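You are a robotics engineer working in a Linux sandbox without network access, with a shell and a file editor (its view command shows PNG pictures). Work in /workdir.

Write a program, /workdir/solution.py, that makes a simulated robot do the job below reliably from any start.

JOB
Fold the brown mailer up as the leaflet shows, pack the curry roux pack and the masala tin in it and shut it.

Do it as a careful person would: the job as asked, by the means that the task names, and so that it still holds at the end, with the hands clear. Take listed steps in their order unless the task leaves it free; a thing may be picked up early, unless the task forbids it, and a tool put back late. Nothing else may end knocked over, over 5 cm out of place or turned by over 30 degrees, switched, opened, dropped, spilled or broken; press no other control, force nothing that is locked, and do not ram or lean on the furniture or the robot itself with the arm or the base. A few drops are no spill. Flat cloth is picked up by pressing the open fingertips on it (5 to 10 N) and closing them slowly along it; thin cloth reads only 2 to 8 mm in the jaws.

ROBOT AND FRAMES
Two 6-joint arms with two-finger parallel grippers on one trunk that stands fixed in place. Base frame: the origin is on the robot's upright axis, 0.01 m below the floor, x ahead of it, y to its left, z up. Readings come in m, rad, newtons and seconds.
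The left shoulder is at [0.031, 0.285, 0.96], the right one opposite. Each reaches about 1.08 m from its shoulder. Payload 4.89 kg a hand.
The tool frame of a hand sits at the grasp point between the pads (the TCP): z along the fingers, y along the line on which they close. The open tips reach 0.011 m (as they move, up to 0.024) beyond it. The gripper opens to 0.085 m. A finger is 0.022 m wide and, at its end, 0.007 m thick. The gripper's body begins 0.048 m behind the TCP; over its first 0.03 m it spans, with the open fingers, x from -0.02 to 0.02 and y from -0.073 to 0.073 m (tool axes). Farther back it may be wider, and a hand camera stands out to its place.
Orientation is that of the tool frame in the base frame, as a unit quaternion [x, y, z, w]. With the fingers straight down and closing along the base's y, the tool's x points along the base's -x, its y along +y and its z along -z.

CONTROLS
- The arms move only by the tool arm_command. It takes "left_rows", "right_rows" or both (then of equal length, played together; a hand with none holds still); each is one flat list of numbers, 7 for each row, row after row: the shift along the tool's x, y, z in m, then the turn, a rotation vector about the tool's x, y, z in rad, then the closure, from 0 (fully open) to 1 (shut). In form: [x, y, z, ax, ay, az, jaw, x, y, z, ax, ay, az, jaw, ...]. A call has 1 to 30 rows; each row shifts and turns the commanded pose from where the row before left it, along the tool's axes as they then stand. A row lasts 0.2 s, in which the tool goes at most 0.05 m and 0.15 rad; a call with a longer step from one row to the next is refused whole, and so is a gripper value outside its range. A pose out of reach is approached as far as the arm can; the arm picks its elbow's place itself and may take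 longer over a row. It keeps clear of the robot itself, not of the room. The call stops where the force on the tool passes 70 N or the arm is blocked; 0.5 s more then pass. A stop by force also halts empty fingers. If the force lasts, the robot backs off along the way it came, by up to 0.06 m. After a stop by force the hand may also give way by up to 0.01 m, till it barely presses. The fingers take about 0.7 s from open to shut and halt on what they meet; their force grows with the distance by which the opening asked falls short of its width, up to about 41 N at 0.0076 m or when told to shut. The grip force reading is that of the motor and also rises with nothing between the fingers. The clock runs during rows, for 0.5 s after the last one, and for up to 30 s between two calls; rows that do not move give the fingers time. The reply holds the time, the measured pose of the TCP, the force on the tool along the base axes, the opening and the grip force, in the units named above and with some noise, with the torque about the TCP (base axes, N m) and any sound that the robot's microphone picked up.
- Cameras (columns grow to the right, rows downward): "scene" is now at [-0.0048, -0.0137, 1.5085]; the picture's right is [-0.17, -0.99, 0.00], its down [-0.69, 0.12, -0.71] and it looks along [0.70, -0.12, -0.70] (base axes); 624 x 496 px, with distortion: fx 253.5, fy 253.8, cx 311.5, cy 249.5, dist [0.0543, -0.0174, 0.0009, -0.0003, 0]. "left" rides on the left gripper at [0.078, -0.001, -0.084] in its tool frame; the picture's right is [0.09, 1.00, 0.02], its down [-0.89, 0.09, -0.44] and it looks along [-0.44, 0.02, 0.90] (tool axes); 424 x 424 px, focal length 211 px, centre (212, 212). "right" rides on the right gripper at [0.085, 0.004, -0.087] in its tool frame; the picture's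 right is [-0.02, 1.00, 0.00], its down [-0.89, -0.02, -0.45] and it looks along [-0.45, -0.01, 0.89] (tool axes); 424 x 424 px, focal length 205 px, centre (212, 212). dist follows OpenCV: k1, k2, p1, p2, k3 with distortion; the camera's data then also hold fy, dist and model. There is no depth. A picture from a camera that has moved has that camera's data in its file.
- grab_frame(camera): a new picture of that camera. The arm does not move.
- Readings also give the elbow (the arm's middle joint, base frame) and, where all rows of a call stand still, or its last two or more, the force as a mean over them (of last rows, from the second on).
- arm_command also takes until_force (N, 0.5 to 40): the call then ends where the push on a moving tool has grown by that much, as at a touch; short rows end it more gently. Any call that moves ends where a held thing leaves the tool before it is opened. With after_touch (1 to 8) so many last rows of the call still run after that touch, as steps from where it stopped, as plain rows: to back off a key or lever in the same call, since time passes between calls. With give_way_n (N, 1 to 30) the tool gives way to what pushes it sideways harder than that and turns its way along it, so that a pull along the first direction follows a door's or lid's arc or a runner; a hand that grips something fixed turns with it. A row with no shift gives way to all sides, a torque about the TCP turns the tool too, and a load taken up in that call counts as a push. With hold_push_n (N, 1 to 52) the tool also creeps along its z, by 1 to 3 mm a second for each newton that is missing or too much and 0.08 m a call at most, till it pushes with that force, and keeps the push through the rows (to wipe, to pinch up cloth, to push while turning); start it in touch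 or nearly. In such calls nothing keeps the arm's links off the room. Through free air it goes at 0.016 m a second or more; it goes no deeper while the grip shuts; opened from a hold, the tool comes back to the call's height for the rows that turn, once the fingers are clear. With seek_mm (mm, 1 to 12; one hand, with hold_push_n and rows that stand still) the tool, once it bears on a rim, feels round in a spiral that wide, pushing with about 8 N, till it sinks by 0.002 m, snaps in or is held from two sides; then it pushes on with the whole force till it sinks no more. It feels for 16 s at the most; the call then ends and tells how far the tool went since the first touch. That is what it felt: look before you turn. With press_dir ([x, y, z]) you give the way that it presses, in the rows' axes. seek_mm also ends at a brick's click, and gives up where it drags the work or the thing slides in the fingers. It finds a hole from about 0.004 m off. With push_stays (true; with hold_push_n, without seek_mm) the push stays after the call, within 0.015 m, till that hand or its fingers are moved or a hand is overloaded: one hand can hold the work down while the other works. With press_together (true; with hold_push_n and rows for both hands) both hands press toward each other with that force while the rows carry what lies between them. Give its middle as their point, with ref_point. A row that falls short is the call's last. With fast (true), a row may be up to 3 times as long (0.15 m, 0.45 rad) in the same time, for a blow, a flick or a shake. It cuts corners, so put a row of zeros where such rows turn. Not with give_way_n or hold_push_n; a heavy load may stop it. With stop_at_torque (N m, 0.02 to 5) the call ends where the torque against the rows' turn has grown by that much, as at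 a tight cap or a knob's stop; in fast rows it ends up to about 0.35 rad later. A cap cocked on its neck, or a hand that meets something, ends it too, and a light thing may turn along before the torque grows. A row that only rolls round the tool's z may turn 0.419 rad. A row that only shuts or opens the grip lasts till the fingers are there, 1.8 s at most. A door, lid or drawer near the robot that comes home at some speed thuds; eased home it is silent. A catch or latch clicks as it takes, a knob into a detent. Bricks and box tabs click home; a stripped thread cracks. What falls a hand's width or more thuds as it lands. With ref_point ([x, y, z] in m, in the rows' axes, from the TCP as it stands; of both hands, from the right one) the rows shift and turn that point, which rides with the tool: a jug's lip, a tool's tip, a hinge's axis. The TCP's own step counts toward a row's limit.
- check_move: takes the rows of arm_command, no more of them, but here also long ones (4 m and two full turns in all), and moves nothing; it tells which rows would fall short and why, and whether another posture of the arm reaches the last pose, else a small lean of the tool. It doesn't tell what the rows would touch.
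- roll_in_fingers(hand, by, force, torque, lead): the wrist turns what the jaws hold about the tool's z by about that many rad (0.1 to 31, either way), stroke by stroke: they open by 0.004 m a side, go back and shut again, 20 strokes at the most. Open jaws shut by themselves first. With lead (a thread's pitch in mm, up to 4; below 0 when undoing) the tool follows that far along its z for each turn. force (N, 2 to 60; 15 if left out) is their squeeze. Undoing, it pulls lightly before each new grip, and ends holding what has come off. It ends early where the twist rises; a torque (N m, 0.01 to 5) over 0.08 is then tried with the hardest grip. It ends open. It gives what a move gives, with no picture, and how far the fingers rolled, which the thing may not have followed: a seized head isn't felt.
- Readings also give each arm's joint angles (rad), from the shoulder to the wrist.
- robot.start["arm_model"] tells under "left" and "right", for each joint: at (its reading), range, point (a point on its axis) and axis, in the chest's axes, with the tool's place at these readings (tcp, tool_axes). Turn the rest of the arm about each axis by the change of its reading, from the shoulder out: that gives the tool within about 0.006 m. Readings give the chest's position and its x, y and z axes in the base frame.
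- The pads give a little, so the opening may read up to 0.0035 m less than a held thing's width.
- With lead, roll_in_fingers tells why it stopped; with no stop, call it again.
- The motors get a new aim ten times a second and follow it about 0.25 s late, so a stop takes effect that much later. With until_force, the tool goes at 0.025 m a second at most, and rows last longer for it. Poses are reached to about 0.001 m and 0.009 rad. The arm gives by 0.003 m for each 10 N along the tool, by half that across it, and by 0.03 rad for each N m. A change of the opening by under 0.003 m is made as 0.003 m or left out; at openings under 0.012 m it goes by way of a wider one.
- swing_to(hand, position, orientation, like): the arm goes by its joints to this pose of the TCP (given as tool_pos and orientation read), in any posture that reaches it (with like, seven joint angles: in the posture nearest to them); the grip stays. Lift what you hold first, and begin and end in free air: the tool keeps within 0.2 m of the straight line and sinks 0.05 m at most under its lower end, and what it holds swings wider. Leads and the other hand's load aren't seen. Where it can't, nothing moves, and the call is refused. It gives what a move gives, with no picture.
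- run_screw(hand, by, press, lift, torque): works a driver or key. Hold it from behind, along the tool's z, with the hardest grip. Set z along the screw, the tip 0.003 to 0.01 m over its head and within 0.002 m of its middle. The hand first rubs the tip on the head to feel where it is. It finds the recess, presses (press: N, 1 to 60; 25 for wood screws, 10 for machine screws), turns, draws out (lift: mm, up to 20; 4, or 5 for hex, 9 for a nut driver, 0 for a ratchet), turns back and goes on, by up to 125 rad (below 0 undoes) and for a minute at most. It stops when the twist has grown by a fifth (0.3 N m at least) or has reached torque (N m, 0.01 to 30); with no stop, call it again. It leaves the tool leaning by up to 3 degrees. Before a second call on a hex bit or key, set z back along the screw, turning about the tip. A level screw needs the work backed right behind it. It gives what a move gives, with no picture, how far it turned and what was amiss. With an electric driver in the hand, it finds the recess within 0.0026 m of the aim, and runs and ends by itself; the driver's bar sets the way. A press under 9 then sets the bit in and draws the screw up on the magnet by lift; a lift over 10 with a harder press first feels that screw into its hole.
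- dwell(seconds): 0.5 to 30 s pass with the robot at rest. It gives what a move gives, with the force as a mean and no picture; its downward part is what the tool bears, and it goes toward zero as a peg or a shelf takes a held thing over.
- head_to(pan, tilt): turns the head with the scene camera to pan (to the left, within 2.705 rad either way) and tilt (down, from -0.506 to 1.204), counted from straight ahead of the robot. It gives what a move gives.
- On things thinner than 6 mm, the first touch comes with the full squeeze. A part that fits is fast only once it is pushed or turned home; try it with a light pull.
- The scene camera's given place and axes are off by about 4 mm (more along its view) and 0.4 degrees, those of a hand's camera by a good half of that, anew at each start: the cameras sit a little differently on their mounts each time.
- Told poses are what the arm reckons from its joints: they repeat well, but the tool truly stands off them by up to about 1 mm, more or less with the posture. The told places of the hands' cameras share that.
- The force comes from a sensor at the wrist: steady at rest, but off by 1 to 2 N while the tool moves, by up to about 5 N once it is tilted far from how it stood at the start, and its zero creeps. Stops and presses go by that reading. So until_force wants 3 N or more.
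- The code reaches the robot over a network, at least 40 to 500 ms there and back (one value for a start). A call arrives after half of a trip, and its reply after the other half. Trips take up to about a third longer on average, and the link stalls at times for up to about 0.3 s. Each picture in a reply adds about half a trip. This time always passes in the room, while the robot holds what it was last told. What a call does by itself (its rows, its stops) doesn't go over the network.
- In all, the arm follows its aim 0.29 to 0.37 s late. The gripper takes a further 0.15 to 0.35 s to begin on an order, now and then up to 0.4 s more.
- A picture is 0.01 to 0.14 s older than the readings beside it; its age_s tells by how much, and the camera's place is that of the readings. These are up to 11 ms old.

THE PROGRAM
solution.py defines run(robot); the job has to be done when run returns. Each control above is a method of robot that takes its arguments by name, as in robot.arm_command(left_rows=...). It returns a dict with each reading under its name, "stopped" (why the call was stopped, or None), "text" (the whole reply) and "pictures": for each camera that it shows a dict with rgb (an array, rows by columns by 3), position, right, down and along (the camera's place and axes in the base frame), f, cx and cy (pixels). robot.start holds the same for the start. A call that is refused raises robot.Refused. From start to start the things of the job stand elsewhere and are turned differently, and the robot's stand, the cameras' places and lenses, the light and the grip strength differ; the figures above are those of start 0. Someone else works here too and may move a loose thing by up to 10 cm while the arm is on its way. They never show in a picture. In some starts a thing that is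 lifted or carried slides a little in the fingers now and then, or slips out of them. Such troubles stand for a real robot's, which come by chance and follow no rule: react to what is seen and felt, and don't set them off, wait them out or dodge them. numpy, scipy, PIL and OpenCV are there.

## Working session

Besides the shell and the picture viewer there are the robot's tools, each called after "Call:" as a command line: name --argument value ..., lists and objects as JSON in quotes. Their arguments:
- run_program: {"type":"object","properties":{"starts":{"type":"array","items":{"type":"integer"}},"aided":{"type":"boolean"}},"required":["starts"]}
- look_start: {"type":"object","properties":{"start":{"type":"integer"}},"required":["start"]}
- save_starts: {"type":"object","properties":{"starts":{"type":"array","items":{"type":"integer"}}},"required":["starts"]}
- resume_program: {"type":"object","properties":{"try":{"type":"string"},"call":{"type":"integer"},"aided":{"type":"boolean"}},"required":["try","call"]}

Start 0 reads:
t: 0.0
left_tool_pos: [0.5304, 0.1815, 0.982]
left_orientation: [0.0, 1.0, 0.0, 0.0]
left_contact_force: [0.0, 0.0, 0.0]
left_wrist_torque: [0.0, 0.0, 0.0]
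left_opening: 0.0852
left_finger_force: 0.0
left_joint angles: [0.211, 0.12, 0.0, 1.866, 1.986, 1.571, 0.211]
left_elbow: [0.1081, 0.4019, 1.3821]
right_tool_pos: [0.5302, -0.1824, 1.0139]
right_orientation: [0.001, 1.0, 0.0, 0.0]
right_contact_force: [0.0, 0.0, 0.0]
right_wrist_torque: [0.0, 0.0, 0.0]
right_opening: 0.0852
right_finger_force: 0.0
right_joint angles: [0.211, 0.091, 0.0, 1.81, 1.902, 1.571, 0.211]
right_elbow: [0.096, -0.4052, 1.3831]
chest position: [0.0001, 0.0002, 0.96]
chest axes: [[1.0, -0.0005, 0.0], [0.0005, 1.0, 0.0], [0.0, 0.0, 1.0]]
head pan, tilt: [-0.168, 0.78]
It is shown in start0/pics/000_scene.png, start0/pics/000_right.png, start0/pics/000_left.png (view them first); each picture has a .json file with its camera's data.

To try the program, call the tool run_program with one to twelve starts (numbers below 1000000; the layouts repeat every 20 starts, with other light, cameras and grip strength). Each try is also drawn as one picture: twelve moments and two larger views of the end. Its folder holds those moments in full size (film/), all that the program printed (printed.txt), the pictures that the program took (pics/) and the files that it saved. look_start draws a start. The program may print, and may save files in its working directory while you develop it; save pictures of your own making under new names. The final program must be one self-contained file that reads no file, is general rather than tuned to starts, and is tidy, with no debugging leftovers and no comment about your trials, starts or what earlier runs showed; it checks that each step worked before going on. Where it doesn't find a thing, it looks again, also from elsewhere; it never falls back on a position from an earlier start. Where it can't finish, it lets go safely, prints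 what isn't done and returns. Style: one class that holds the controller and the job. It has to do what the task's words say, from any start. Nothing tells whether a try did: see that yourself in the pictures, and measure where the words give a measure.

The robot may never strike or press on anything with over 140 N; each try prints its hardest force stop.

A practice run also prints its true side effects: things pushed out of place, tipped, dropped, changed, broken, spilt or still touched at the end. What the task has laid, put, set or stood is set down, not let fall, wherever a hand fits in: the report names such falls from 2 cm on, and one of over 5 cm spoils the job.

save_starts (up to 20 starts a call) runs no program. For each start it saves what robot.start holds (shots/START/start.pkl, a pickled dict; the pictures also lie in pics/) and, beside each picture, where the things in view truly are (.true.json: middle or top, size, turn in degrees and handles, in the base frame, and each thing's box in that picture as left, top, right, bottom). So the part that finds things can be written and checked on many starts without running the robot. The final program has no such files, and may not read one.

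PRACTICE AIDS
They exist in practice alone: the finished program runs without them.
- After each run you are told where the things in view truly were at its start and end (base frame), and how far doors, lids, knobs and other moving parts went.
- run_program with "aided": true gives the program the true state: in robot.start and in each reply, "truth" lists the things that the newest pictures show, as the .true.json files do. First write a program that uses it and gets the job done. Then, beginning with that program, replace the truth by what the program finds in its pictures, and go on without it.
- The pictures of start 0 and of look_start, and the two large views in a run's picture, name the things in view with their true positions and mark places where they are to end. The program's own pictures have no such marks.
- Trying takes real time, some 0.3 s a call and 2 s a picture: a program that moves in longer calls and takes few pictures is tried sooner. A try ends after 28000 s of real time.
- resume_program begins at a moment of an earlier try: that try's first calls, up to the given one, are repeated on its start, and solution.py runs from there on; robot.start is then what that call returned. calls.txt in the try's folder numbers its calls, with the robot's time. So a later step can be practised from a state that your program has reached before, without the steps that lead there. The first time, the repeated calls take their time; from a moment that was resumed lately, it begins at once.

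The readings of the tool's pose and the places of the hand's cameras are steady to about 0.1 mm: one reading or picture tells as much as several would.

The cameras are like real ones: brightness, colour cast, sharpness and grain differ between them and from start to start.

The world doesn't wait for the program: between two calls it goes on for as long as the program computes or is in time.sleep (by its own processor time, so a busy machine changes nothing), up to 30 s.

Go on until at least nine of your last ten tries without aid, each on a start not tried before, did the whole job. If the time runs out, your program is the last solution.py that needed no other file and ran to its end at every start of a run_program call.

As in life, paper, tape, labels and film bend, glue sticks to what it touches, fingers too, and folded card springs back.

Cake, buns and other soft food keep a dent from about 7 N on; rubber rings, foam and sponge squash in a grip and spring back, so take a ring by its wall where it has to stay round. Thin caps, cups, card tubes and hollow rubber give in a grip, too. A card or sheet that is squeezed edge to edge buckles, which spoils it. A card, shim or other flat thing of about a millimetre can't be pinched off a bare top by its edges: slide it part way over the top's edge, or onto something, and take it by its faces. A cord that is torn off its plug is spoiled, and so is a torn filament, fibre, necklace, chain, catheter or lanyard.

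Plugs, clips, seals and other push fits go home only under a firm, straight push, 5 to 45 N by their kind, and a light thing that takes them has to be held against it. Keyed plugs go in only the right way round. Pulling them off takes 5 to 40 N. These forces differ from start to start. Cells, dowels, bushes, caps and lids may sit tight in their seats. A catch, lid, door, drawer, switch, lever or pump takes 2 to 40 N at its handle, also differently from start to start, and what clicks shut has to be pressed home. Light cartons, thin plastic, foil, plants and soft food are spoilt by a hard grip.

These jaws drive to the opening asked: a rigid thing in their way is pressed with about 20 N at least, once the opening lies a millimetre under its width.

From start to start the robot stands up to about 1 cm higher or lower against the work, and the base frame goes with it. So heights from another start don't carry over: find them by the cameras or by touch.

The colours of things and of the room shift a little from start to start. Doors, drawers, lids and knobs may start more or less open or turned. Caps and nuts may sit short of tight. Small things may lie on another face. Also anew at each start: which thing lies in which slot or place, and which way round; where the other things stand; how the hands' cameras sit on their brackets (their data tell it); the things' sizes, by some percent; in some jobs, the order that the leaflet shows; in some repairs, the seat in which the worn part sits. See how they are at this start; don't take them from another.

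```bash
cd /workdir; ls -laR . | head -50; cat start0/pics/*.json; nproc; free -g; python3 -c "import cv2, scipy, numpy; print(cv2.__version__, scipy.__version__, numpy.__version__)"
```

```text
.:
total 16
drwxr-xr-x  4 agent agent 4096 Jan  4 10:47 .
drwxr-xr-x 22 root  root  4096 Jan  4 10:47 ..
drwxr-xr-x  2 agent agent 4096 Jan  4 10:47 pics
drwxr-xr-x  3 agent agent 4096 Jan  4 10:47 start0

./pics:
total 8
drwxr-xr-x 2 agent agent 4096 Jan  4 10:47 .
drwxr-xr-x 4 agent agent 4096 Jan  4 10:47 ..

./start0:
total 12
drwxr-xr-x 3 agent agent 4096 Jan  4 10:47 .
drwxr-xr-x 4 agent agent 4096 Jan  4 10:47 ..
drwxr-xr-x 2 agent agent 4096 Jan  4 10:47 pics

./start0/pics:
total 1068
drwxr-xr-x 2 agent agent   4096 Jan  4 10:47 .
drwxr-xr-x 3 agent agent   4096 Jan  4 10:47 ..
-rw-r--r-- 1 agent agent    198 Jan  1  1970 000_left.json
-rw-r--r-- 1 agent agent 273726 Jan  1  1970 000_left.png
-rw-r--r-- 1 agent agent    198 Jan  1  1970 000_right.json
-rw-r--r-- 1 agent agent 299582 Jan  1  1970 000_right.png
-rw-r--r-- 1 agent agent    278 Jan  1  1970 000_scene.json
-rw-r--r-- 1 agent agent 492508 Jan  1  1970 000_scene.png
{"position": [0.4507, 0.1794, 1.0653], "right": [-0.0924, 0.9955, -0.0236], "down": [0.8928, 0.0933, 0.4408], "along": [0.441, 0.0197, -0.8973], "f": 210.9, "cx": 212.0, "cy": 212.0, "age_s": 0.143}{"position": [0.445, -0.1791, 1.1007], "right": [0.0249, 0.9997, 0.0018], "down": [0.8911, -0.023, 0.4534], "along": [0.4533, -0.0097, -0.8913], "f": 204.9, "cx": 212.0, "cy": 212.0, "age_s": 0.116}{"position": [-0.0048, -0.0137, 1.5085], "right": [-0.1667, -0.986, 0.0], "down": [-0.694, 0.1174, -0.7103], "along": [0.7004, -0.1184, -0.7039], "f": 253.5, "cx": 311.5, "cy": 249.5, "fy": 253.8, "dist": [0.0543, -0.0174, 0.0009, -0.0003, 0], "model": "radial",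 "age_s": 0.111}2
               total        used        free      shared  buff/cache   available
Mem:               3           0           3           0           0           3
Swap:              0           0           0
4.12.0 1.16.1 2.3.5
```

View /workdir/start0/pics/000_scene.png

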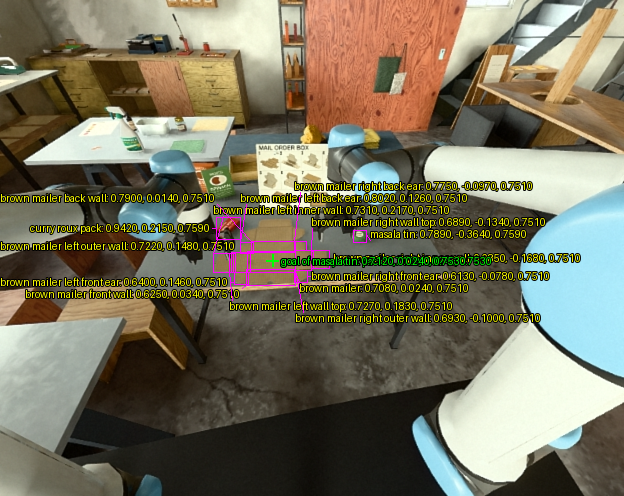

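View /workdir/start0/pics/000_right.png

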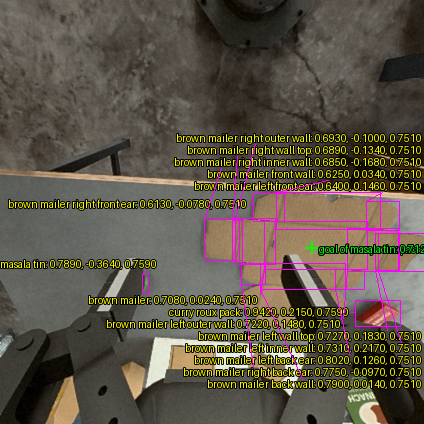

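View /workdir/start0/pics/000_left.png

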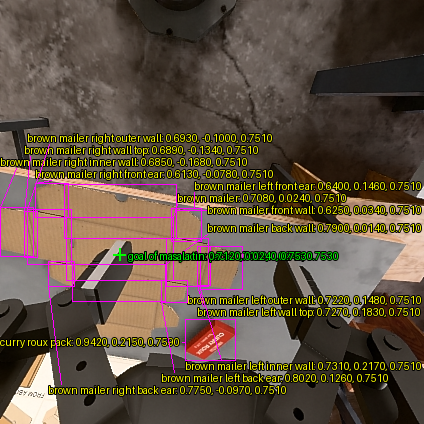

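Call:
save_starts --starts '[0,1,2,3,4,5,6,7,8,9,10,11,12,13,14,15,16,17,18,19]'

```text
shots/0: start.pkl, pics/000_scene.true.json, pics/000_right.true.json, pics/000_left.true.json
shots/1: start.pkl, pics/000_scene.true.json, pics/000_right.true.json, pics/000_left.true.json
shots/2: start.pkl, pics/000_scene.true.json, pics/000_right.true.json, pics/000_left.true.json
shots/3: start.pkl, pics/000_scene.true.json, pics/000_right.true.json, pics/000_left.true.json
shots/4: start.pkl, pics/000_scene.true.json, pics/000_right.true.json, pics/000_left.true.json
shots/5: start.pkl, pics/000_scene.true.json, pics/000_right.true.json, pics/000_left.true.json
shots/6: start.pkl, pics/000_scene.true.json, pics/000_right.true.json, pics/000_left.true.json
shots/7: start.pkl, pics/000_scene.true.json, pics/000_right.true.json, pics/000_left.true.json
shots/8: start.pkl, pics/000_scene.true.json, pics/000_right.true.json, pics/000_left.true.json
shots/9: start.pkl, pics/000_scene.true.json, pics/000_right.true.json, pics/000_left.true.json
shots/10: start.pkl, pics/000_scene.true.json, pics/000_right.true.json, pics/000_left.true.json
shots/11: start.pkl, pics/000_scene.true.json, pics/000_right.true.json, pics/000_left.true.json
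shots/12: start.pkl, pics/000_scene.true.json, pics/000_right.true.json, pics/000_left.true.json
shots/13: start.pkl, pics/000_scene.true.json, pics/000_right.true.json, pics/000_left.true.json
shots/14: start.pkl, pics/000_scene.true.json, pics/000_right.true.json, pics/000_left.true.json
shots/15: start.pkl, pics/000_scene.true.json, pics/000_right.true.json, pics/000_left.true.json
shots/16: start.pkl, pics/000_scene.true.json, pics/000_right.true.json, pics/000_left.true.json
shots/17: start.pkl, pics/000_scene.true.json, pics/000_right.true.json, pics/000_left.true.json
shots/18: start.pkl, pics/000_scene.true.json, pics/000_right.true.json, pics/000_left.true.json
shots/19: start.pkl, pics/000_scene.true.json, pics/000_right.true.json, pics/000_left.true.json
```

```bash
cd /workdir; ls -la shots/0 shots/0/pics; python3 -c "
import json
d=json.load(open('shots/0/pics/000_scene.true.json'))
print(type(d))
for k in (d if isinstance(d,list) else d.items()): print(k)
"
python3 -c "
import pickle
d=pickle.load(open('shots/0/start.pkl','rb'))
for k,v in d.items():
    if k=='pictures':
        for c,p in v.items(): print(c,{a:(b if a!='rgb' else b.shape) for a,b in p.items()})
    else: print(k,v)
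"
```

```text
shots/0:
total 1980
drwxr-xr-x  3 agent agent    4096 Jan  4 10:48 .
drwxr-xr-x 22 agent agent    4096 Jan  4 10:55 ..
drwxr-xr-x  2 agent agent    4096 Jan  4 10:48 pics
-rw-r--r--  1 agent agent 2012046 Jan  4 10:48 start.pkl

shots/0/pics:
total 1040
drwxr-xr-x 2 agent agent   4096 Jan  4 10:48 .
drwxr-xr-x 3 agent agent   4096 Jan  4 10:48 ..
-rw-r--r-- 1 agent agent    198 Jan  1  1970 000_left.json
-rw-r--r-- 1 agent agent 256346 Jan  1  1970 000_left.png
-rw-r--r-- 1 agent agent   3460 Jan  1  1970 000_left.true.json
-rw-r--r-- 1 agent agent    198 Jan  1  1970 000_right.json
-rw-r--r-- 1 agent agent 290341 Jan  1  1970 000_right.png
-rw-r--r-- 1 agent agent   3503 Jan  1  1970 000_right.true.json
-rw-r--r-- 1 agent agent    278 Jan  1  1970 000_scene.json
-rw-r--r-- 1 agent agent 479551 Jan  1  1970 000_scene.png
-rw-r--r-- 1 agent agent   3503 Jan  1  1970 000_scene.true.json
<class 'dict'>
('time_s', 0.0)
('things', [{'name': 'brown mailer', 'centre': [0.708, 0.024, 0.751], 'size': [0.186, 0.103, 0.003], 'yaw': -97.0, 'tilt': 0, 'foot_top_z': [0.75, 0.753], 'box': [247, 251, 295, 272]}, {'name': 'curry roux pack', 'centre': [0.942, 0.215, 0.759], 'size': [0.121, 0.057, 0.017], 'yaw': -31.0, 'tilt': 0, 'foot_top_z': [0.75, 0.767], 'box': [216, 217, 240, 239]}, {'name': 'brown mailer inside', 'top': [0.712, 0.024, 0.753], 'size': [0.142, 0.076], 'yaw': -97.0}, {'name': 'masala tin', 'centre': [0.789, -0.364, 0.759], 'size': [0.058, 0.058, 0.018], 'yaw': -104.0, 'tilt': 0, 'foot_top_z': [0.75, 0.768], 'box': [353, 230, 366, 242]}, {'name': 'brown mailer left front ear', 'centre': [0.64, 0.146, 0.751], 'handles': [[0.646, 0.162, 0.751]], 'moves': 'turns', 'axis': [0.99, -0.12, 0.0], 'pivot': [0.635, 0.124, 0.751], 'now': -0.0, 'shut_open': [90.0, 0.0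], 'box': [234, 272, 248, 284]}, {'name': 'brown mailer front wall', 'centre': [0.625, 0.034, 0.751], 'moves': 'turns', 'axis': [0.12, 0.99, 0.0], 'pivot': [0.656, 0.03, 0.751], 'now': 0.0, 'shut_open': [90.0, 0.0], 'box': [246, 269, 295, 285]}, {'name': 'brown mailer right front ear', 'centre': [0.613, -0.078, 0.751], 'handles': [[0.615, -0.095, 0.751]], 'moves': 'turns', 'axis': [-0.99, 0.12, 0.0], 'pivot': [0.614, -0.055, 0.751], 'now': -0.0, 'shut_open': [90.0, 0.0], 'box': [294, 270, 307, 282]}, {'name': 'brown mailer left outer wall', 'centre': [0.722, 0.148, 0.751], 'moves': 'turns', 'axis': [0.99, -0.12, 0.0], 'pivot': [0.719, 0.117, 0.751], 'now': -0.0, 'shut_open': [90.0, 0.0], 'box': [231, 252, 250, 272]}, {'name': 'brown mailer left wall top', 'centre': [0.727, 0.183, 0.751], 'moves': 'turns', 'axis': [0.99, -0.12, 0.0], 'pivot': [0.726, 0.179, 0.751], 'now': -0.0, 'shut_open': [90.0, 0.0], 'box': [229, 253, 235, 272]}, {'name': 'brown mailer right inner wall', 'centre': [0.685, -0.168, 0.751], 'handles': [[0.682, -0.191, 0.751]], 'moves': 'turns', 'axis': [-0.99, 0.12, 0.0], 'pivot': [0.688, -0.138, 0.751], 'now': -0.0, 'shut_open': [90.0, 0.0], 'box': [311, 250, 329, 268]}, {'name': 'brown mailer left inner wall', 'centre': [0.731, 0.217, 0.751], 'handles': [[0.733, 0.24, 0.751]], 'moves': 'turns', 'axis': [0.99, -0.12, 0.0], 'pivot': [0.727, 0.186, 0.751], 'now': -0.0, 'shut_open': [90.0, 0.0], 'box': [213, 253, 233, 272]}, {'name': 'brown mailer right wall top', 'centre': [0.689, -0.134, 0.751], 'moves': 'turns', 'axis': [-0.99, 0.12, 0.0], 'pivot': [0.689, -0.131, 0.751], 'now': -0.0, 'shut_open': [90.0, 0.0], 'box': [311, 251, 313, 268]}, {'name': 'brown mailer right outer wall', 'centre': [0.693, -0.1, 0.751], 'moves': 'turns', 'axis': [-0.99, 0.12, 0.0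], 'pivot': [0.696, -0.068, 0.751], 'now': -0.0, 'shut_open': [90.0, 0.0], 'box': [295, 250, 311, 270]}, {'name': 'brown mailer left back ear', 'centre': [0.802, 0.126, 0.751], 'handles': [[0.8, 0.144, 0.751]], 'moves': 'turns', 'axis': [0.99, -0.12, 0.0], 'pivot': [0.801, 0.104, 0.751], 'now': 0.0, 'shut_open': [90.0, 0.0], 'box': [240, 242, 253, 253]}, {'name': 'brown mailer right back ear', 'centre': [0.775, -0.097, 0.751], 'handles': [[0.769, -0.113, 0.751]], 'moves': 'turns', 'axis': [-0.99, 0.12, 0.0], 'pivot': [0.78, -0.075, 0.751], 'now': 0.0, 'shut_open': [90.0, 0.0], 'box': [294, 241, 306, 250]}, {'name': 'brown mailer back wall', 'centre': [0.79, 0.014, 0.751], 'moves': 'turns', 'axis': [-0.12, -0.99, 0.0], 'pivot': [0.759, 0.018, 0.751], 'now': -0.0, 'shut_open': [90.0, 0.0], 'box': [251, 241, 295, 252]}])
stopped None
text t: 0.0
left_tool_pos: [0.5304, 0.1815, 0.982]
left_orientation: [0.0, 1.0, 0.0, 0.0]
left_contact_force: [0.0, 0.0, 0.0]
left_wrist_torque: [0.0, 0.0, 0.0]
left_opening: 0.0852
left_finger_force: 0.0
left_joint angles: [0.211, 0.12, 0.0, 1.866, 1.986, 1.571, 0.211]
left_elbow: [0.1081, 0.4019, 1.3821]
right_tool_pos: [0.5302, -0.1824, 1.0139]
right_orientation: [0.001, 1.0, 0.0, 0.0]
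right_contact_force: [0.0, 0.0, 0.0]
right_wrist_torque: [0.0, 0.0, 0.0]
right_opening: 0.0852
right_finger_force: 0.0
right_joint angles: [0.211, 0.091, 0.0, 1.81, 1.902, 1.571, 0.211]
right_elbow: [0.096, -0.4052, 1.3831]
chest position: [0.0001, 0.0002, 0.96]
chest axes: [[1.0, -0.0005, 0.0], [0.0005, 1.0, 0.0], [0.0, 0.0, 1.0]]
head pan, tilt: [-0.168, 0.78]
t 0.0
left_tool_pos [0.5304, 0.1815, 0.982]
left_orientation [0.0, 1.0, 0.0, 0.0]
left_contact_force [0.0, 0.0, 0.0]
left_wrist_torque [0.0, 0.0, 0.0]
left_opening 0.0852
left_finger_force 0.0
left_joint angles [0.211, 0.12, 0.0, 1.866, 1.986, 1.571, 0.211]
left_elbow [0.1081, 0.4019, 1.3821]
right_tool_pos [0.5302, -0.1824, 1.0139]
right_orientation [0.001, 1.0, 0.0, 0.0]
right_contact_force [0.0, 0.0, 0.0]
right_wrist_torque [0.0, 0.0, 0.0]
right_opening 0.0852
right_finger_force 0.0
right_joint angles [0.211, 0.091, 0.0, 1.81, 1.902, 1.571, 0.211]
right_elbow [0.096, -0.4052, 1.3831]
chest position [0.0001, 0.0002, 0.96]
chest axes [[1.0, -0.0005, 0.0], [0.0005, 1.0, 0.0], [0.0, 0.0, 1.0]]
head pan, tilt [-0.168, 0.78]
scene {'position': array([-0.0048, -0.0137,  1.5085]), 'right': array([-0.1667, -0.986 ,  0.    ]), 'down': array([-0.694 ,  0.1174, -0.7103]), 'along': array([ 0.7004, -0.1184, -0.7039]), 'f': 253.5, 'cx': 311.5, 'cy': 249.5, 'fy': 253.8, 'dist': array([ 0.0543, -0.0174,  0.0009, -0.0003,  0.    ]), 'model': 'radial', 'age_s': 0.111, 'rgb': (496, 624, 3)}
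right {'position': array([ 0.445 , -0.1791,  1.1007]), 'right': array([0.0249, 0.9997, 0.0018]), 'down': array([ 0.8911, -0.023 ,  0.4534]), 'along': array([ 0.4533, -0.0097, -0.8913]), 'f': 204.9, 'cx': 212.0, 'cy': 212.0, 'age_s': 0.116, 'rgb': (424, 424, 3)}
left {'position': array([0.4507, 0.1794, 1.0653]), 'right': array([-0.0924,  0.9955, -0.0236]), 'down': array([0.8928, 0.0933, 0.4408]), 'along': array([ 0.441 ,  0.0197, -0.8973]), 'f': 210.9, 'cx': 212.0, 'cy': 212.0, 'age_s': 0.143, 'rgb': (424, 424, 3)}
arm_model {'left': {'at': [0.21171, 0.12008, 0.0, 1.86488, 1.98531, 1.57027, 0.21171], 'range': [[-2.96706, 2.96706], [-1.65806, 1.95477], [0.0, 0.0], [0.03491, 2.86234], [-1.15192, 4.76475], [-2.96706, 2.96706], [-3.05433, 3.05433]], 'point': [[0.06, 0.42, 0.0], [0.031, 0.2851, 0.0], [0.031, 0.2851, 0.0], [0.1083, 0.4025, 0.4219], [0.4591, 0.327, 0.2642], [0.4324, 0.2029, 0.2642], [0.5302, 0.1818, 0.1642]], 'axis': [[0.0, 0.0, -1.0], [0.2101, 0.9777, 0.0], [0.0, 0.0, 0.0], [0.2101, 0.9777, 0.0], [-0.2101, -0.9777, 0.0], [0.9777, -0.2101, 0.0003], [-0.0002, 0.0005, 1.0]], 'slides': [False, False, False, False, False, False, False], 'tcp': [0.5303, 0.1817, 0.0222], 'tool_axes': [[-1.0, 0.0, -0.0002], [0.0, 1.0, -0.0005], [0.0002, -0.0005, -1.0]]}, 'right': {'at': [0.21101, 0.09146, 0.0, 1.81026, 1.90171, 1.57062, 0.21188], 'range': [[-2.96706, 2.96706], [-1.65806, 1.95477], [0.0, 0.0], [0.03491, 2.86234], [-1.15192, 4.76475], [-2.96706, 2.96706], [-3.05433, 3.05433]], 'point': [[0.06, -0.42, 0.0], [0.0311, -0.2851, 0.0], [0.0311, -0.2851, 0.0], [0.0965, -0.405, 0.4232], [0.459, -0.3273, 0.2959], [0.4324, -0.2032, 0.2959], [0.5302, -0.1822, 0.1959]], 'axis': [[0.0, 0.0, 1.0], [-0.2095, 0.9778, 0.0], [0.0, 0.0, 0.0], [-0.2095, 0.9778, 0.0], [0.2095, -0.9778, 0.0],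 [-0.9778, -0.2095, -0.0002], [0.0001, 0.0002, -1.0]], 'slides': [False, False, False, False, False, False, False], 'tcp': [0.5302, -0.1822, 0.0539], 'tool_axes': [[-1.0, 0.0007, -0.0001], [0.0007, 1.0, 0.0002], [0.0001, 0.0002, -1.0]]}}
```

```bash
cd /workdir; python3 -c "
from PIL import Image
im=Image.open('shots/0/pics/000_scene.png').crop((170,120,400,320)).resize((1150,1000),Image.LANCZOS); im.save('pics/a.png')
W=Image.new('RGB',(5*400,4*320))
for i in range(20):
    W.paste(Image.open(f'shots/{i}/pics/000_scene.png').crop((150,100,470,356)).resize((400,320),Image.LANCZOS),((i%5)*400,(i//5)*320))
W.save('pics/b.png')
"
python3 -c "
import json
for i in range(20):
    d=json.load(open(f'shots/{i}/pics/000_scene.true.json'))
    print(i,[ (t['name'][:12],t.get('centre'),t.get('size'),t.get('yaw')) for t in d['things'] if 'moves' not in t and 'inside' not in t['name']], len(d['things']))
"

```

```text
0 [('brown mailer', [0.708, 0.024, 0.751], [0.186, 0.103, 0.003], -97.0), ('curry roux p', [0.942, 0.215, 0.759], [0.121, 0.057, 0.017], -31.0), ('masala tin', [0.789, -0.364, 0.759], [0.058, 0.058, 0.018], -104.0)] 16
1 [('brown mailer', [0.792, 0.099, 0.747], [0.186, 0.103, 0.003], -114.0), ('curry roux p', [1.046, 0.371, 0.756], [0.108, 0.051, 0.019], 179.0), ('masala tin', [0.856, -0.26, 0.755], [0.052, 0.052, 0.019], -94.0)] 16
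2 [('brown mailer', [0.755, 0.059, 0.748], [0.186, 0.103, 0.003], -122.0), ('curry roux p', [0.999, 0.502, 0.755], [0.117, 0.055, 0.018], -46.0), ('masala tin', [0.99, -0.172, 0.755], [0.054, 0.054, 0.017], 115.0)] 12
3 [('brown mailer', [0.831, -0.018, 0.744], [0.186, 0.103, 0.003], 121.0), ('curry roux p', [0.902, 0.219, 0.752], [0.116, 0.054, 0.019], -125.0), ('masala tin', [0.932, -0.354, 0.751], [0.06, 0.06, 0.017], -81.0), ('lid', [0.327, 0.879, 0.806], [0.061, 0.061, 0.015], -93.0), ('onion jar', [0.327, 0.879, 0.766], [0.072, 0.072, 0.088], -93.0)] 14
4 [('brown mailer', [0.739, 0.112, 0.737], [0.186, 0.103, 0.003], -76.0), ('curry roux p', [0.916, 0.383, 0.745], [0.109, 0.051, 0.017], 176.0), ('masala tin', [0.954, -0.196, 0.745], [0.059, 0.059, 0.018], 101.0)] 15
5 [('brown mailer', [0.882, -0.16, 0.737], [0.186, 0.103, 0.003], 99.0), ('curry roux p', [0.955, 0.205, 0.745], [0.118, 0.056, 0.019], -45.0), ('masala tin', [0.912, -0.431, 0.745], [0.056, 0.056, 0.019], -174.0)] 8
6 [('brown mailer', [0.781, -0.068, 0.736], [0.186, 0.103, 0.003], 97.0), ('curry roux p', [1.017, 0.334, 0.744], [0.124, 0.058, 0.018], -8.0), ('masala tin', [0.876, -0.341, 0.744], [0.053, 0.053, 0.019], 128.0)] 16
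7 [('brown mailer', [0.753, 0.076, 0.742], [0.186, 0.103, 0.003], -86.0), ('curry roux p', [0.983, 0.39, 0.75], [0.107, 0.05, 0.018], 91.0), ('masala tin', [0.907, -0.109, 0.749], [0.057, 0.057, 0.017], -24.0)] 16
8 [('brown mailer', [0.828, 0.026, 0.748], [0.186, 0.103, 0.003], 61.0), ('curry roux p', [0.794, 0.403, 0.755], [0.118, 0.055, 0.019], 96.0), ('masala tin', [0.975, -0.15, 0.756], [0.052, 0.052, 0.019], 89.0)] 16
9 [('brown mailer', [0.706, 0.019, 0.732], [0.186, 0.103, 0.003], -89.0), ('curry roux p', [0.927, 0.271, 0.74], [0.119, 0.056, 0.019], -180.0), ('masala tin', [0.865, -0.228, 0.739], [0.059, 0.059, 0.018], 95.0)] 16
10 [('brown mailer', [0.75, 0.082, 0.748], [0.186, 0.103, 0.003], -139.0), ('curry roux p', [1.009, 0.272, 0.755], [0.116, 0.055, 0.017], 23.0), ('masala tin', [0.765, -0.271, 0.756], [0.059, 0.059, 0.017], 120.0)] 15
11 [('brown mailer', [0.799, -0.044, 0.732], [0.186, 0.103, 0.003], 35.0), ('curry roux p', [0.868, 0.479, 0.74], [0.114, 0.054, 0.019], -93.0), ('masala tin', [1.029, -0.268, 0.739], [0.059, 0.059, 0.017], 19.0)] 16
12 [('brown mailer', [0.75, -0.112, 0.75], [0.186, 0.103, 0.003], -112.0), ('curry roux p', [0.937, 0.183, 0.758], [0.122, 0.057, 0.019], -55.0), ('masala tin', [0.982, -0.372, 0.758], [0.053, 0.053, 0.019], 161.0)] 14
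13 [('brown mailer', [0.807, -0.195, 0.744], [0.186, 0.103, 0.003], -162.0), ('curry roux p', [0.852, 0.13, 0.751], [0.109, 0.051, 0.018], 110.0), ('masala tin', [0.817, -0.578, 0.751], [0.053, 0.053, 0.018], -36.0)] 14
14 [('brown mailer', [0.845, -0.208, 0.737], [0.186, 0.103, 0.003], 147.0), ('curry roux p', [0.969, 0.06, 0.745], [0.114, 0.053, 0.018], -154.0), ('masala tin', [0.831, -0.569, 0.744], [0.058, 0.058, 0.017], -80.0)] 16
15 [('brown mailer', [0.788, -0.212, 0.737], [0.186, 0.103, 0.003], -125.0), ('curry roux p', [0.905, 0.076, 0.744], [0.113, 0.053, 0.018], 31.0), ('masala tin', [0.832, -0.446, 0.744], [0.06, 0.06, 0.018], 39.0)] 13
16 [('brown mailer', [0.758, -0.045, 0.738], [0.186, 0.103, 0.003], -72.0), ('curry roux p', [0.959, 0.316, 0.745], [0.116, 0.054, 0.018], 80.0), ('masala tin', [0.871, -0.299, 0.745], [0.056, 0.056, 0.018], -79.0)] 16
17 [('brown mailer', [0.859, 0.063, 0.749], [0.186, 0.103, 0.003], 86.0), ('curry roux p', [1.03, 0.409, 0.756], [0.119, 0.056, 0.017], 180.0), ('masala tin', [0.954, -0.317, 0.757], [0.057, 0.057, 0.018], 0.0), ('onion jar', [0.314, 0.951, 0.771], [0.072, 0.072, 0.088], -91.0)] 5
18 [('brown mailer', [0.708, 0.088, 0.74], [0.186, 0.103, 0.003], -78.0), ('curry roux p', [0.79, 0.337, 0.747], [0.109, 0.051, 0.017], -33.0), ('masala tin', [0.879, -0.151, 0.748], [0.051, 0.051, 0.017], 2.0)] 16
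19 [('brown mailer', [0.771, -0.048, 0.742], [0.186, 0.103, 0.003], 149.0), ('curry roux p', [0.936, 0.224, 0.749], [0.118, 0.055, 0.017], -42.0), ('masala tin', [0.744, -0.398, 0.75], [0.052, 0.052, 0.017], 21.0)] 11
```

View /workdir/pics/a.png

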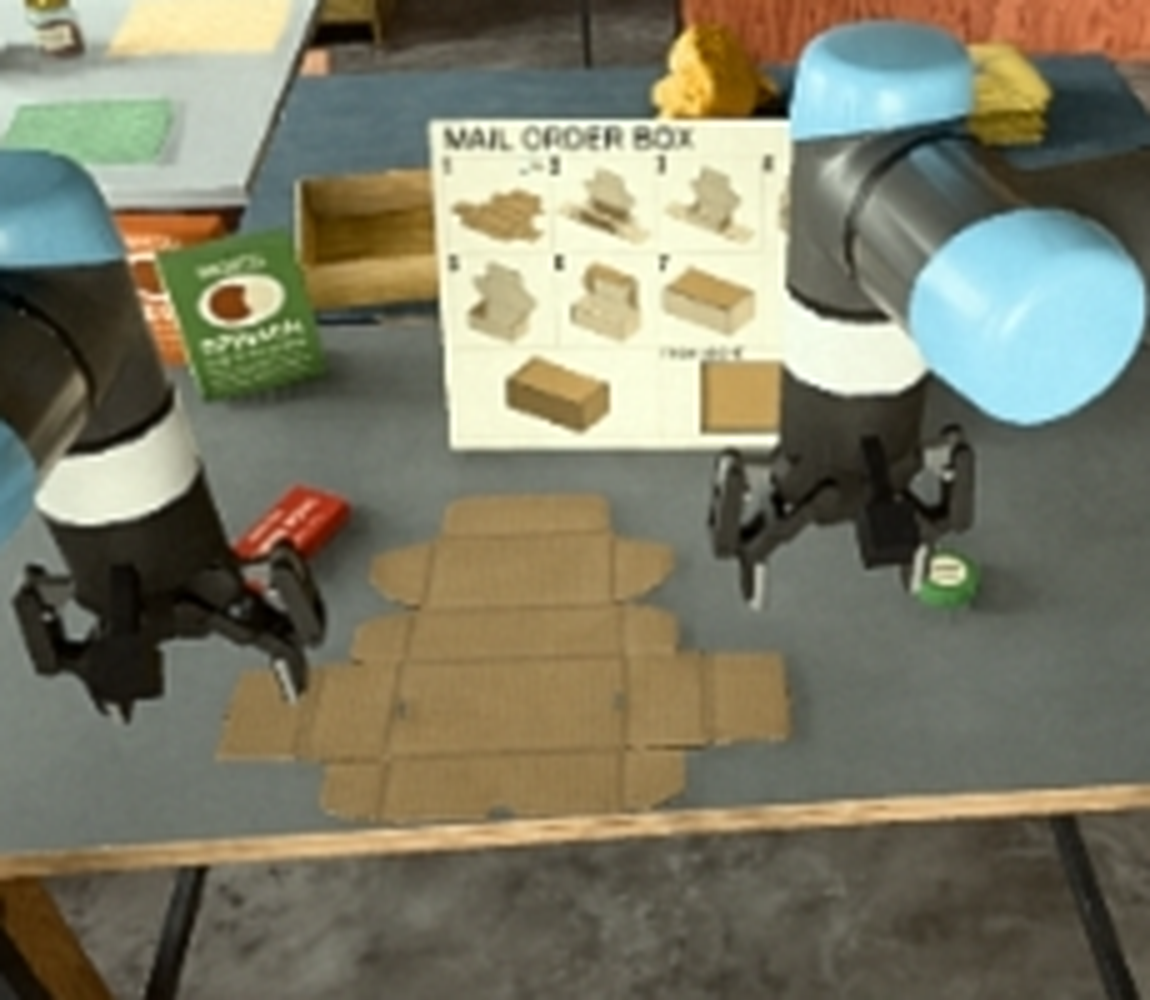

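View /workdir/pics/b.png

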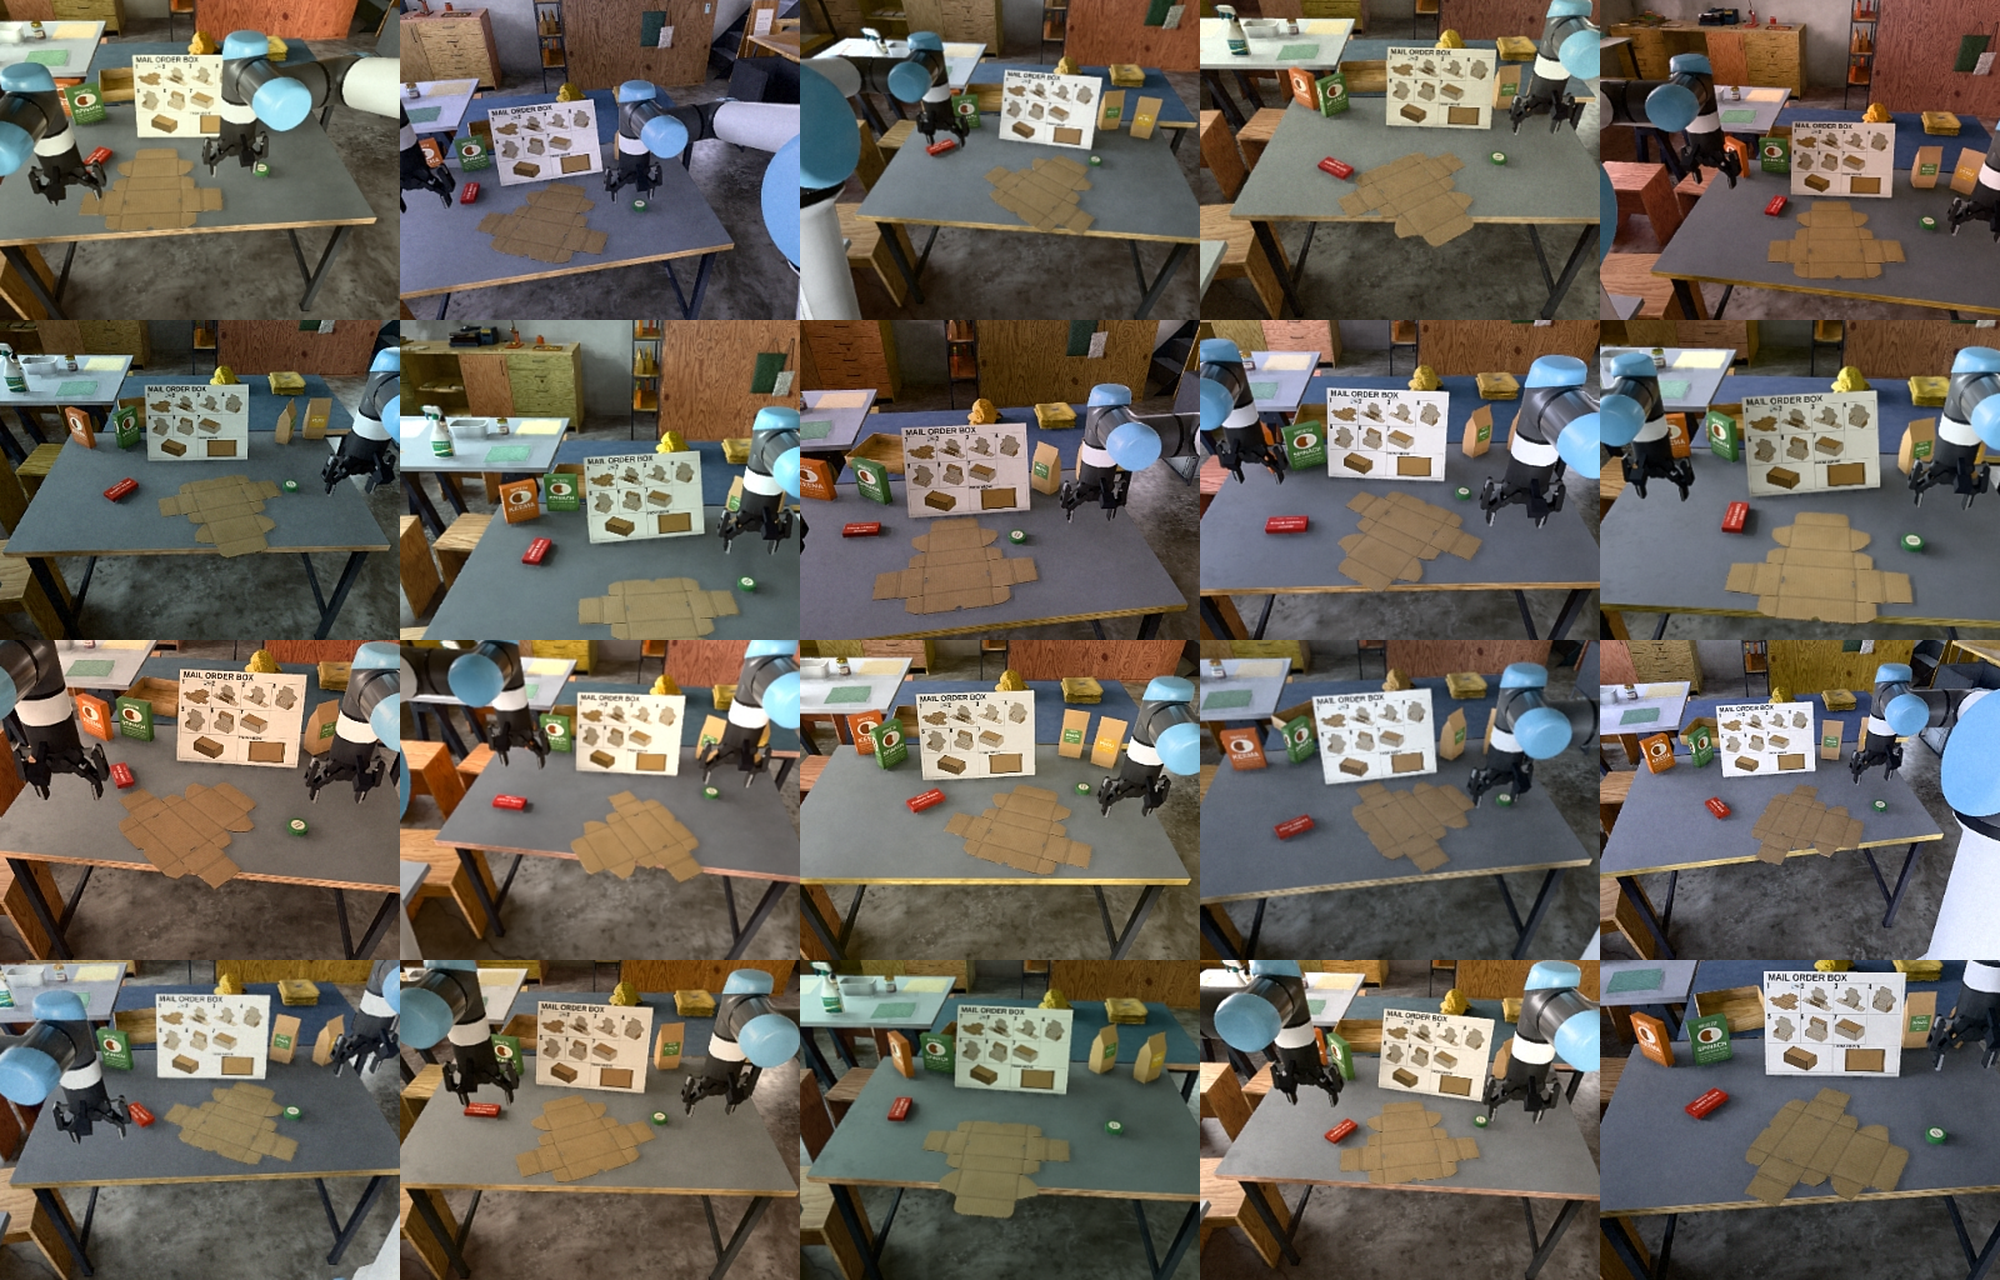

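```bash
mkdir -p /workdir/dev; cd /workdir; cat > dev/geo.py <<'EOF'
import numpy as np, cv2, json, pickle
def load(path):
    c=json.load(open(path.replace('.png','.json')))
    c={k:(np.array(v) if isinstance(v,list) else v) for k,v in c.items()}
    c['rgb']=cv2.imread(path)[:,:,::-1].copy()
    return c
def camR(c): 
    return np.array([c['right'],c['down'],c['along']])
def project(c,P):
    P=np.asarray(P,float); q=(P-c['position'])@camR(c).T
    x=q[...,0]/q[...,2]; y=q[...,1]/q[...,2]
    if 'dist' in c:
        k1,k2,p1,p2,k3=c['dist']; r=x*x+y*y; s=1+r*(k1+r*(k2+r*k3))
        x,y=x*s+2*p1*x*y+p2*(r+2*x*x), y*s+p1*(r+2*y*y)+2*p2*x*y
    return np.stack([c['f']*x+c['cx'],c.get('fy',c['f'])*y+c['cy']],-1)
def ray(c,uv):
    uv=np.asarray(uv,float).reshape(-1,1,2)
    K=np.array([[c['f'],0,c['cx']],[0,c.get('fy',c['f']),c['cy']],[0,0,1]])
    n=cv2.undistortPoints(uv,K,np.array(c.get('dist',np.zeros(5)),float)).reshape(-1,2)
    return np.c_[n,np.ones(len(n))]@camR(c)
def onplane(c,uv,z):
    d=ray(c,uv); return c['position']+d*((z-c['position'][2])/d[:,2])[:,None]
EOF
python3 -c "
import sys; sys.path.insert(0,'dev')
from geo import *
c=load('shots/0/pics/000_scene.png')
f=lambda u,v:(170+u/5,120+v/5)
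print(onplane(c,[f(450,450),f(780,450),f(0,855),f(1150,785),f(450,325)],0.75))
for i in range(20):
    d=pickle.load(open(f'shots/{i}/start.pkl','rb'))
    print(i,d['left_tool_pos'],d['right_tool_pos'],d['head pan, tilt'],d['chest position'],[ (k,p['f'],p['rgb'].shape[:2]) for k,p in d['pictures'].items()])
    for h in ('left','right'):
        p=d['pictures'][h]; print('    ',h,np.round(p['position']-d[h+'_tool_pos'],3),np.round(p['along'],2),p.get('dist'))
"

```

```text
[[ 1.0707723   0.06681014  0.75      ]
 [ 1.01610813 -0.2603639   0.75      ]
 [ 0.62622778  0.39597067  0.75      ]
 [ 0.54734977 -0.44892077  0.75      ]
 [ 1.31126593  0.06031714  0.75      ]]
0 [0.5304, 0.1815, 0.982] [0.5302, -0.1824, 1.0139] [-0.168, 0.78] [0.0001, 0.0002, 0.96] [('scene', 253.5, (496, 624)), ('right', 204.9, (424, 424)), ('left', 210.9, (424, 424))]
     left [-0.08  -0.002  0.083] [ 0.44  0.02 -0.9 ] None
     right [-0.085  0.003  0.087] [ 0.45 -0.01 -0.89] None
1 [0.5828, 0.3015, 1.0751] [0.6299, -0.1751, 0.9929] [-0.171, 0.649] [0.0001, -0.0001, 0.96] [('scene', 253.2, (496, 624)), ('right', 239.2, (424, 424)), ('left', 189.7, (424, 424))]
     left [-0.086  0.006  0.085] [ 0.47 -0.06 -0.88] None
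     right [-0.075 -0.002  0.084] [ 0.41  0.06 -0.91] None
2 [0.6869, 0.3266, 1.0096] [0.4085, -0.5754, 1.1437] [0.122, 0.731] [-0.0002, 0.0, 0.9601] [('scene', 232.2, (496, 624)), ('right', 197.6, (424, 424)), ('left', 239.0, (424, 424))]
     left [-0.079 -0.003  0.086] [ 0.43  0.07 -0.9 ] None
     right [-0.081 -0.001  0.087] [ 0.45  0.06 -0.89] None
3 [0.4065, 0.598, 0.9899] [0.6986, -0.3435, 1.0344] [-0.033, 0.71] [0.0001, 0.0001, 0.96] [('scene', 270.2, (496, 624)), ('right', 194.1, (424, 424)), ('left', 223.5, (424, 424))]
     left [-0.085 -0.003  0.085] [ 0.46  0.06 -0.88] None
     right [-0.073 -0.001  0.081] [ 0.39  0.05 -0.92] None
4 [0.579, 0.41, 1.0751] [0.6274, -0.2334, 0.9983] [0.246, 0.611] [-0.0, 0.0, 0.96] [('scene', 250.0, (496, 624)), ('right', 214.7, (424, 424)), ('left', 195.1, (424, 424))]
     left [-0.085 -0.     0.082] [ 0.36 -0.01 -0.93] None
     right [-0.084 -0.002  0.086] [ 0.36  0.04 -0.93] None
5 [0.4193, 0.5605, 1.0559] [0.5309, -0.3991, 1.0431] [-0.106, 0.71] [-0.0, -0.0001, 0.9601] [('scene', 258.5, (496, 624)), ('right', 239.0, (424, 424)), ('left', 236.6, (424, 424))]
     left [-0.078 -0.     0.082] [ 0.37 -0.05 -0.93] None
     right [-0.08   0.005  0.083] [ 0.5  -0.05 -0.87] None
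6 [0.4058, 0.5963, 1.0089] [0.6686, -0.248, 1.0355] [0.033, 0.567] [0.0001, 0.0001, 0.9601] [('scene', 300.8, (496, 624)), ('right', 238.4, (424, 424)), ('left', 209.2, (424, 424))]
     left [-0.085 -0.001  0.086] [ 0.39 -0.05 -0.92] None
     right [-0.079 -0.003  0.084] [ 0.36  0.05 -0.93] None
7 [0.6097, 0.417, 1.0016] [0.6779, -0.2529, 0.9951] [-0.084, 0.621] [-0.0001, -0.0, 0.96] [('scene', 297.6, (496, 624)), ('right', 212.5, (424, 424)), ('left', 206.7, (424, 424))]
     left [-0.084  0.005  0.083] [ 0.43  0.04 -0.9 ] None
     right [-0.083  0.004  0.084] [ 0.44  0.   -0.9 ] None
8 [0.6864, 0.3825, 1.0051] [0.5287, -0.1867, 1.0407] [0.042, 0.73] [0.0001, 0.0001, 0.9599] [('scene', 287.1, (496, 624)), ('right', 204.5, (424, 424)), ('left', 226.1, (424, 424))]
     left [-0.083 -0.007  0.082] [ 0.48  0.02 -0.88] None
     right [-0.083  0.001  0.083] [ 0.46  0.04 -0.89] None
9 [0.7146, 0.3688, 0.9695] [0.6984, -0.221, 1.0052] [0.098, 0.654] [0.0, -0.0, 0.9599] [('scene', 336.9, (496, 624)), ('right', 227.3, (424, 424)), ('left', 240.7, (424, 424))]
     left [-0.08 -0.    0.08] [ 0.45 -0.   -0.89] None
     right [-0.079 -0.004  0.082] [ 0.36 -0.02 -0.93] None
10 [0.5104, 0.2318, 1.0868] [0.5951, -0.2789, 1.0095] [-0.005, 0.749] [-0.0001, 0.0, 0.96] [('scene', 300.4, (496, 624)), ('right', 204.0, (424, 424)), ('left', 190.9, (424, 424))]
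     left [-0.08  -0.002  0.08 ] [ 0.49  0.05 -0.87] None
     right [-0.082  0.001  0.086] [ 0.36 -0.03 -0.93] None
11 [0.6629, 0.3046, 1.0568] [0.6634, -0.1958, 1.0502] [0.138, 0.775] [-0.0, -0.0001, 0.9601] [('scene', 256.4, (496, 624)), ('right', 217.5, (424, 424)), ('left', 232.3, (424, 424))]
     left [-0.083 -0.003  0.082] [ 0.37 -0.02 -0.93] None
     right [-0.078  0.005  0.083] [ 0.38  0.02 -0.93] None
12 [0.4235, 0.5688, 1.1394] [0.6003, -0.3402, 0.9821] [-0.033, 0.747] [0.0001, -0.0001, 0.9601] [('scene', 276.5, (496, 624)), ('right', 202.0, (424, 424)), ('left', 212.4, (424, 424))]
     left [-0.074  0.005  0.079] [ 0.5  -0.06 -0.87] None
     right [-0.081  0.004  0.081] [ 0.48  0.   -0.88] None
13 [0.5632, 0.5912, 0.9819] [0.5634, -0.3832, 0.9935] [-0.248, 0.744] [0.0001, 0.0, 0.9601] [('scene', 273.7, (496, 624)), ('right', 240.6, (424, 424)), ('left', 237.3, (424, 424))]
     left [-0.078 -0.003  0.082] [ 0.37 -0.05 -0.93] None
     right [-0.082  0.003  0.087] [ 0.5   0.01 -0.87] None
14 [0.4376, 0.5211, 1.0596] [0.6549, -0.409, 1.0174] [-0.234, 0.74] [-0.0001, -0.0, 0.9599] [('scene', 245.2, (496, 624)), ('right', 194.4, (424, 424)), ('left', 237.2, (424, 424))]
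     left [-0.077  0.003  0.084] [ 0.46 -0.06 -0.88] None
     right [-0.074  0.003  0.081] [ 0.39  0.03 -0.92] None
15 [0.5447, 0.134, 0.9977] [0.6335, -0.4825, 1.0446] [-0.155, 0.798] [-0.0001, -0.0, 0.96] [('scene', 271.5, (496, 624)), ('right', 233.7, (424, 424)), ('left', 198.2, (424, 424))]
     left [-0.086 -0.007  0.085] [ 0.44  0.01 -0.9 ] None
     right [-0.082  0.003  0.082] [ 0.36 -0.   -0.93] None
16 [0.6041, 0.1804, 1.0515] [0.5934, -0.322, 1.0047] [-0.066, 0.77] [-0.0001, 0.0002, 0.9601] [('scene', 270.0, (496, 624)), ('right', 203.7, (424, 424)), ('left', 231.9, (424, 424))]
     left [-0.08   0.001  0.082] [ 0.42  0.05 -0.91] None
     right [-0.08   0.     0.086] [ 0.36 -0.04 -0.93] None
17 [0.3772, 0.6346, 0.9847] [0.405, -0.5935, 1.0475] [0.044, 0.679] [0.0, 0.0, 0.9601] [('scene', 295.1, (496, 624)), ('right', 200.6, (424, 424)), ('left', 199.5, (424, 424))]
     left [-0.078  0.001  0.08 ] [ 0.36  0.01 -0.93] None
     right [-0.082 -0.002  0.087] [ 0.46 -0.06 -0.89] None
18 [0.5589, 0.2901, 1.0627] [0.5373, -0.1592, 1.0658] [0.07, 0.78] [-0.0002, -0.0001, 0.96] [('scene', 256.5, (496, 624)), ('right', 220.2, (424, 424)), ('left', 204.0, (424, 424))]
     left [-0.083 -0.001  0.083] [ 0.41 -0.01 -0.91] None
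     right [-0.076  0.     0.083] [ 0.47  0.03 -0.88] None
19 [0.406, 0.5878, 1.0618] [0.6107, -0.3399, 1.0723] [-0.086, 0.808] [-0.0001, 0.0, 0.96] [('scene', 325.9, (496, 624)), ('right', 227.6, (424, 424)), ('left', 231.5, (424, 424))]
     left [-0.078 -0.005  0.085] [ 0.41 -0.04 -0.91] None
     right [-0.082  0.     0.086] [ 0.42 -0.   -0.91] None
```

```bash
cd /workdir; cat > dev/base0.py <<'EOF'
import numpy as np, cv2
from scipy.spatial.transform import Rotation as Rot
np.set_printoptions(precision=4, suppress=True, linewidth=200)
def unit(v):
    v=np.asarray(v,float); return v/np.linalg.norm(v)
def frame(z,y):
    z=unit(z); y=np.asarray(y,float); y=unit(y-z*(y@z)); return np.c_[np.cross(y,z),y,z]
class B:
    def __init__(s,robot):
        s.r=robot; s.last=robot.start
        s.jaw={h:1-min(1,s.last[h+'_opening']/0.085) for h in('left','right')}
    def pose(s,h):
        return np.array(s.last[h+'_tool_pos']),Rot.from_quat(s.last[h+'_orientation']).as_matrix()
    def go(s,h,p,R=None,jaw=None,step=0.04,**kw):
        p0,R0=s.pose(h); R=R0 if R is None else R
        if jaw is not None: s.jaw[h]=jaw
        rv=Rot.from_matrix(R0.T@R).as_rotvec()
        n=int(max(np.linalg.norm(p-p0)/step,np.linalg.norm(rv)/0.14))+1
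        rows=[]
        for i in range(n):
            Ri=R0@Rot.from_rotvec(rv*i/n).as_matrix()
            rows.append([*(Ri.T@(p-p0)/n),*(rv/n),s.jaw[h]])
        for i in range(0,n,30):
            s.last=s.r.arm_command(**{h+'_rows':[float(x) for r in rows[i:i+30] for x in r]},**kw)
        return s.last
EOF
cat dev/base0.py > solution.py; cat >> solution.py <<'EOF'
def run(robot):
    import time
    print([a for a in dir(robot)])
    b=B(robot)
    t=time.time()
    r=b.go('left',np.array([0.6,0.4,1.05]))
    print(r['text'], r['pictures'].keys(), time.time()-t)
    for y in (-0.03,-0.12,-0.2):
      for z in (0.98,0.88):
        r=b.go('right',np.array([0.97+0.16*(y+0.1),y,z]),frame([0.98,-0.16,-0.1],[0.16,0.98,0])@Rot.from_euler('z',np.pi).as_matrix() if 0 else frame([0.98,-0.16,-0.9],[0.16,0.98,0]))
        print(r['text'], r['pictures'].keys(), time.time()-t)
        g=robot.grab_frame(camera='right')
        print(g.keys(),g['text'], time.time()-t)
        if z==0.98:
            b.go('right',np.array([1.02+0.16*(y+0.1),y,1.0]))
            g=robot.grab_frame(camera='right')
            b.go('right',np.array([0.97+0.16*(y+0.1),y,z]))
    b.go('right',np.array([0.8,0.0,1.0]),frame([-0.45,0,-0.89],[0,1,0]))
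    robot.grab_frame(camera='right')
    b.go('right',np.array([0.9,0.0,1.0]),frame([-0.45,0,-0.89],[0,1,0]))
    robot.grab_frame(camera='right')
    for p in ([0.72,-0.1,0.83],[0.9,-0.05,0.83],[0.62,0.0,0.8],[1.0,0.0,0.83]):
        b.go('right',np.array(p),frame([0,0,-1],[0,1,0]))
        g=robot.grab_frame(camera='right')
    for t in g['truth']: print(t)
    b.go('right',np.array([0.6,-0.4,1.05]))
    g=robot.grab_frame(camera='scene')
    for t in g['truth']: print(t)
EOF
```

```text
(no output)
```

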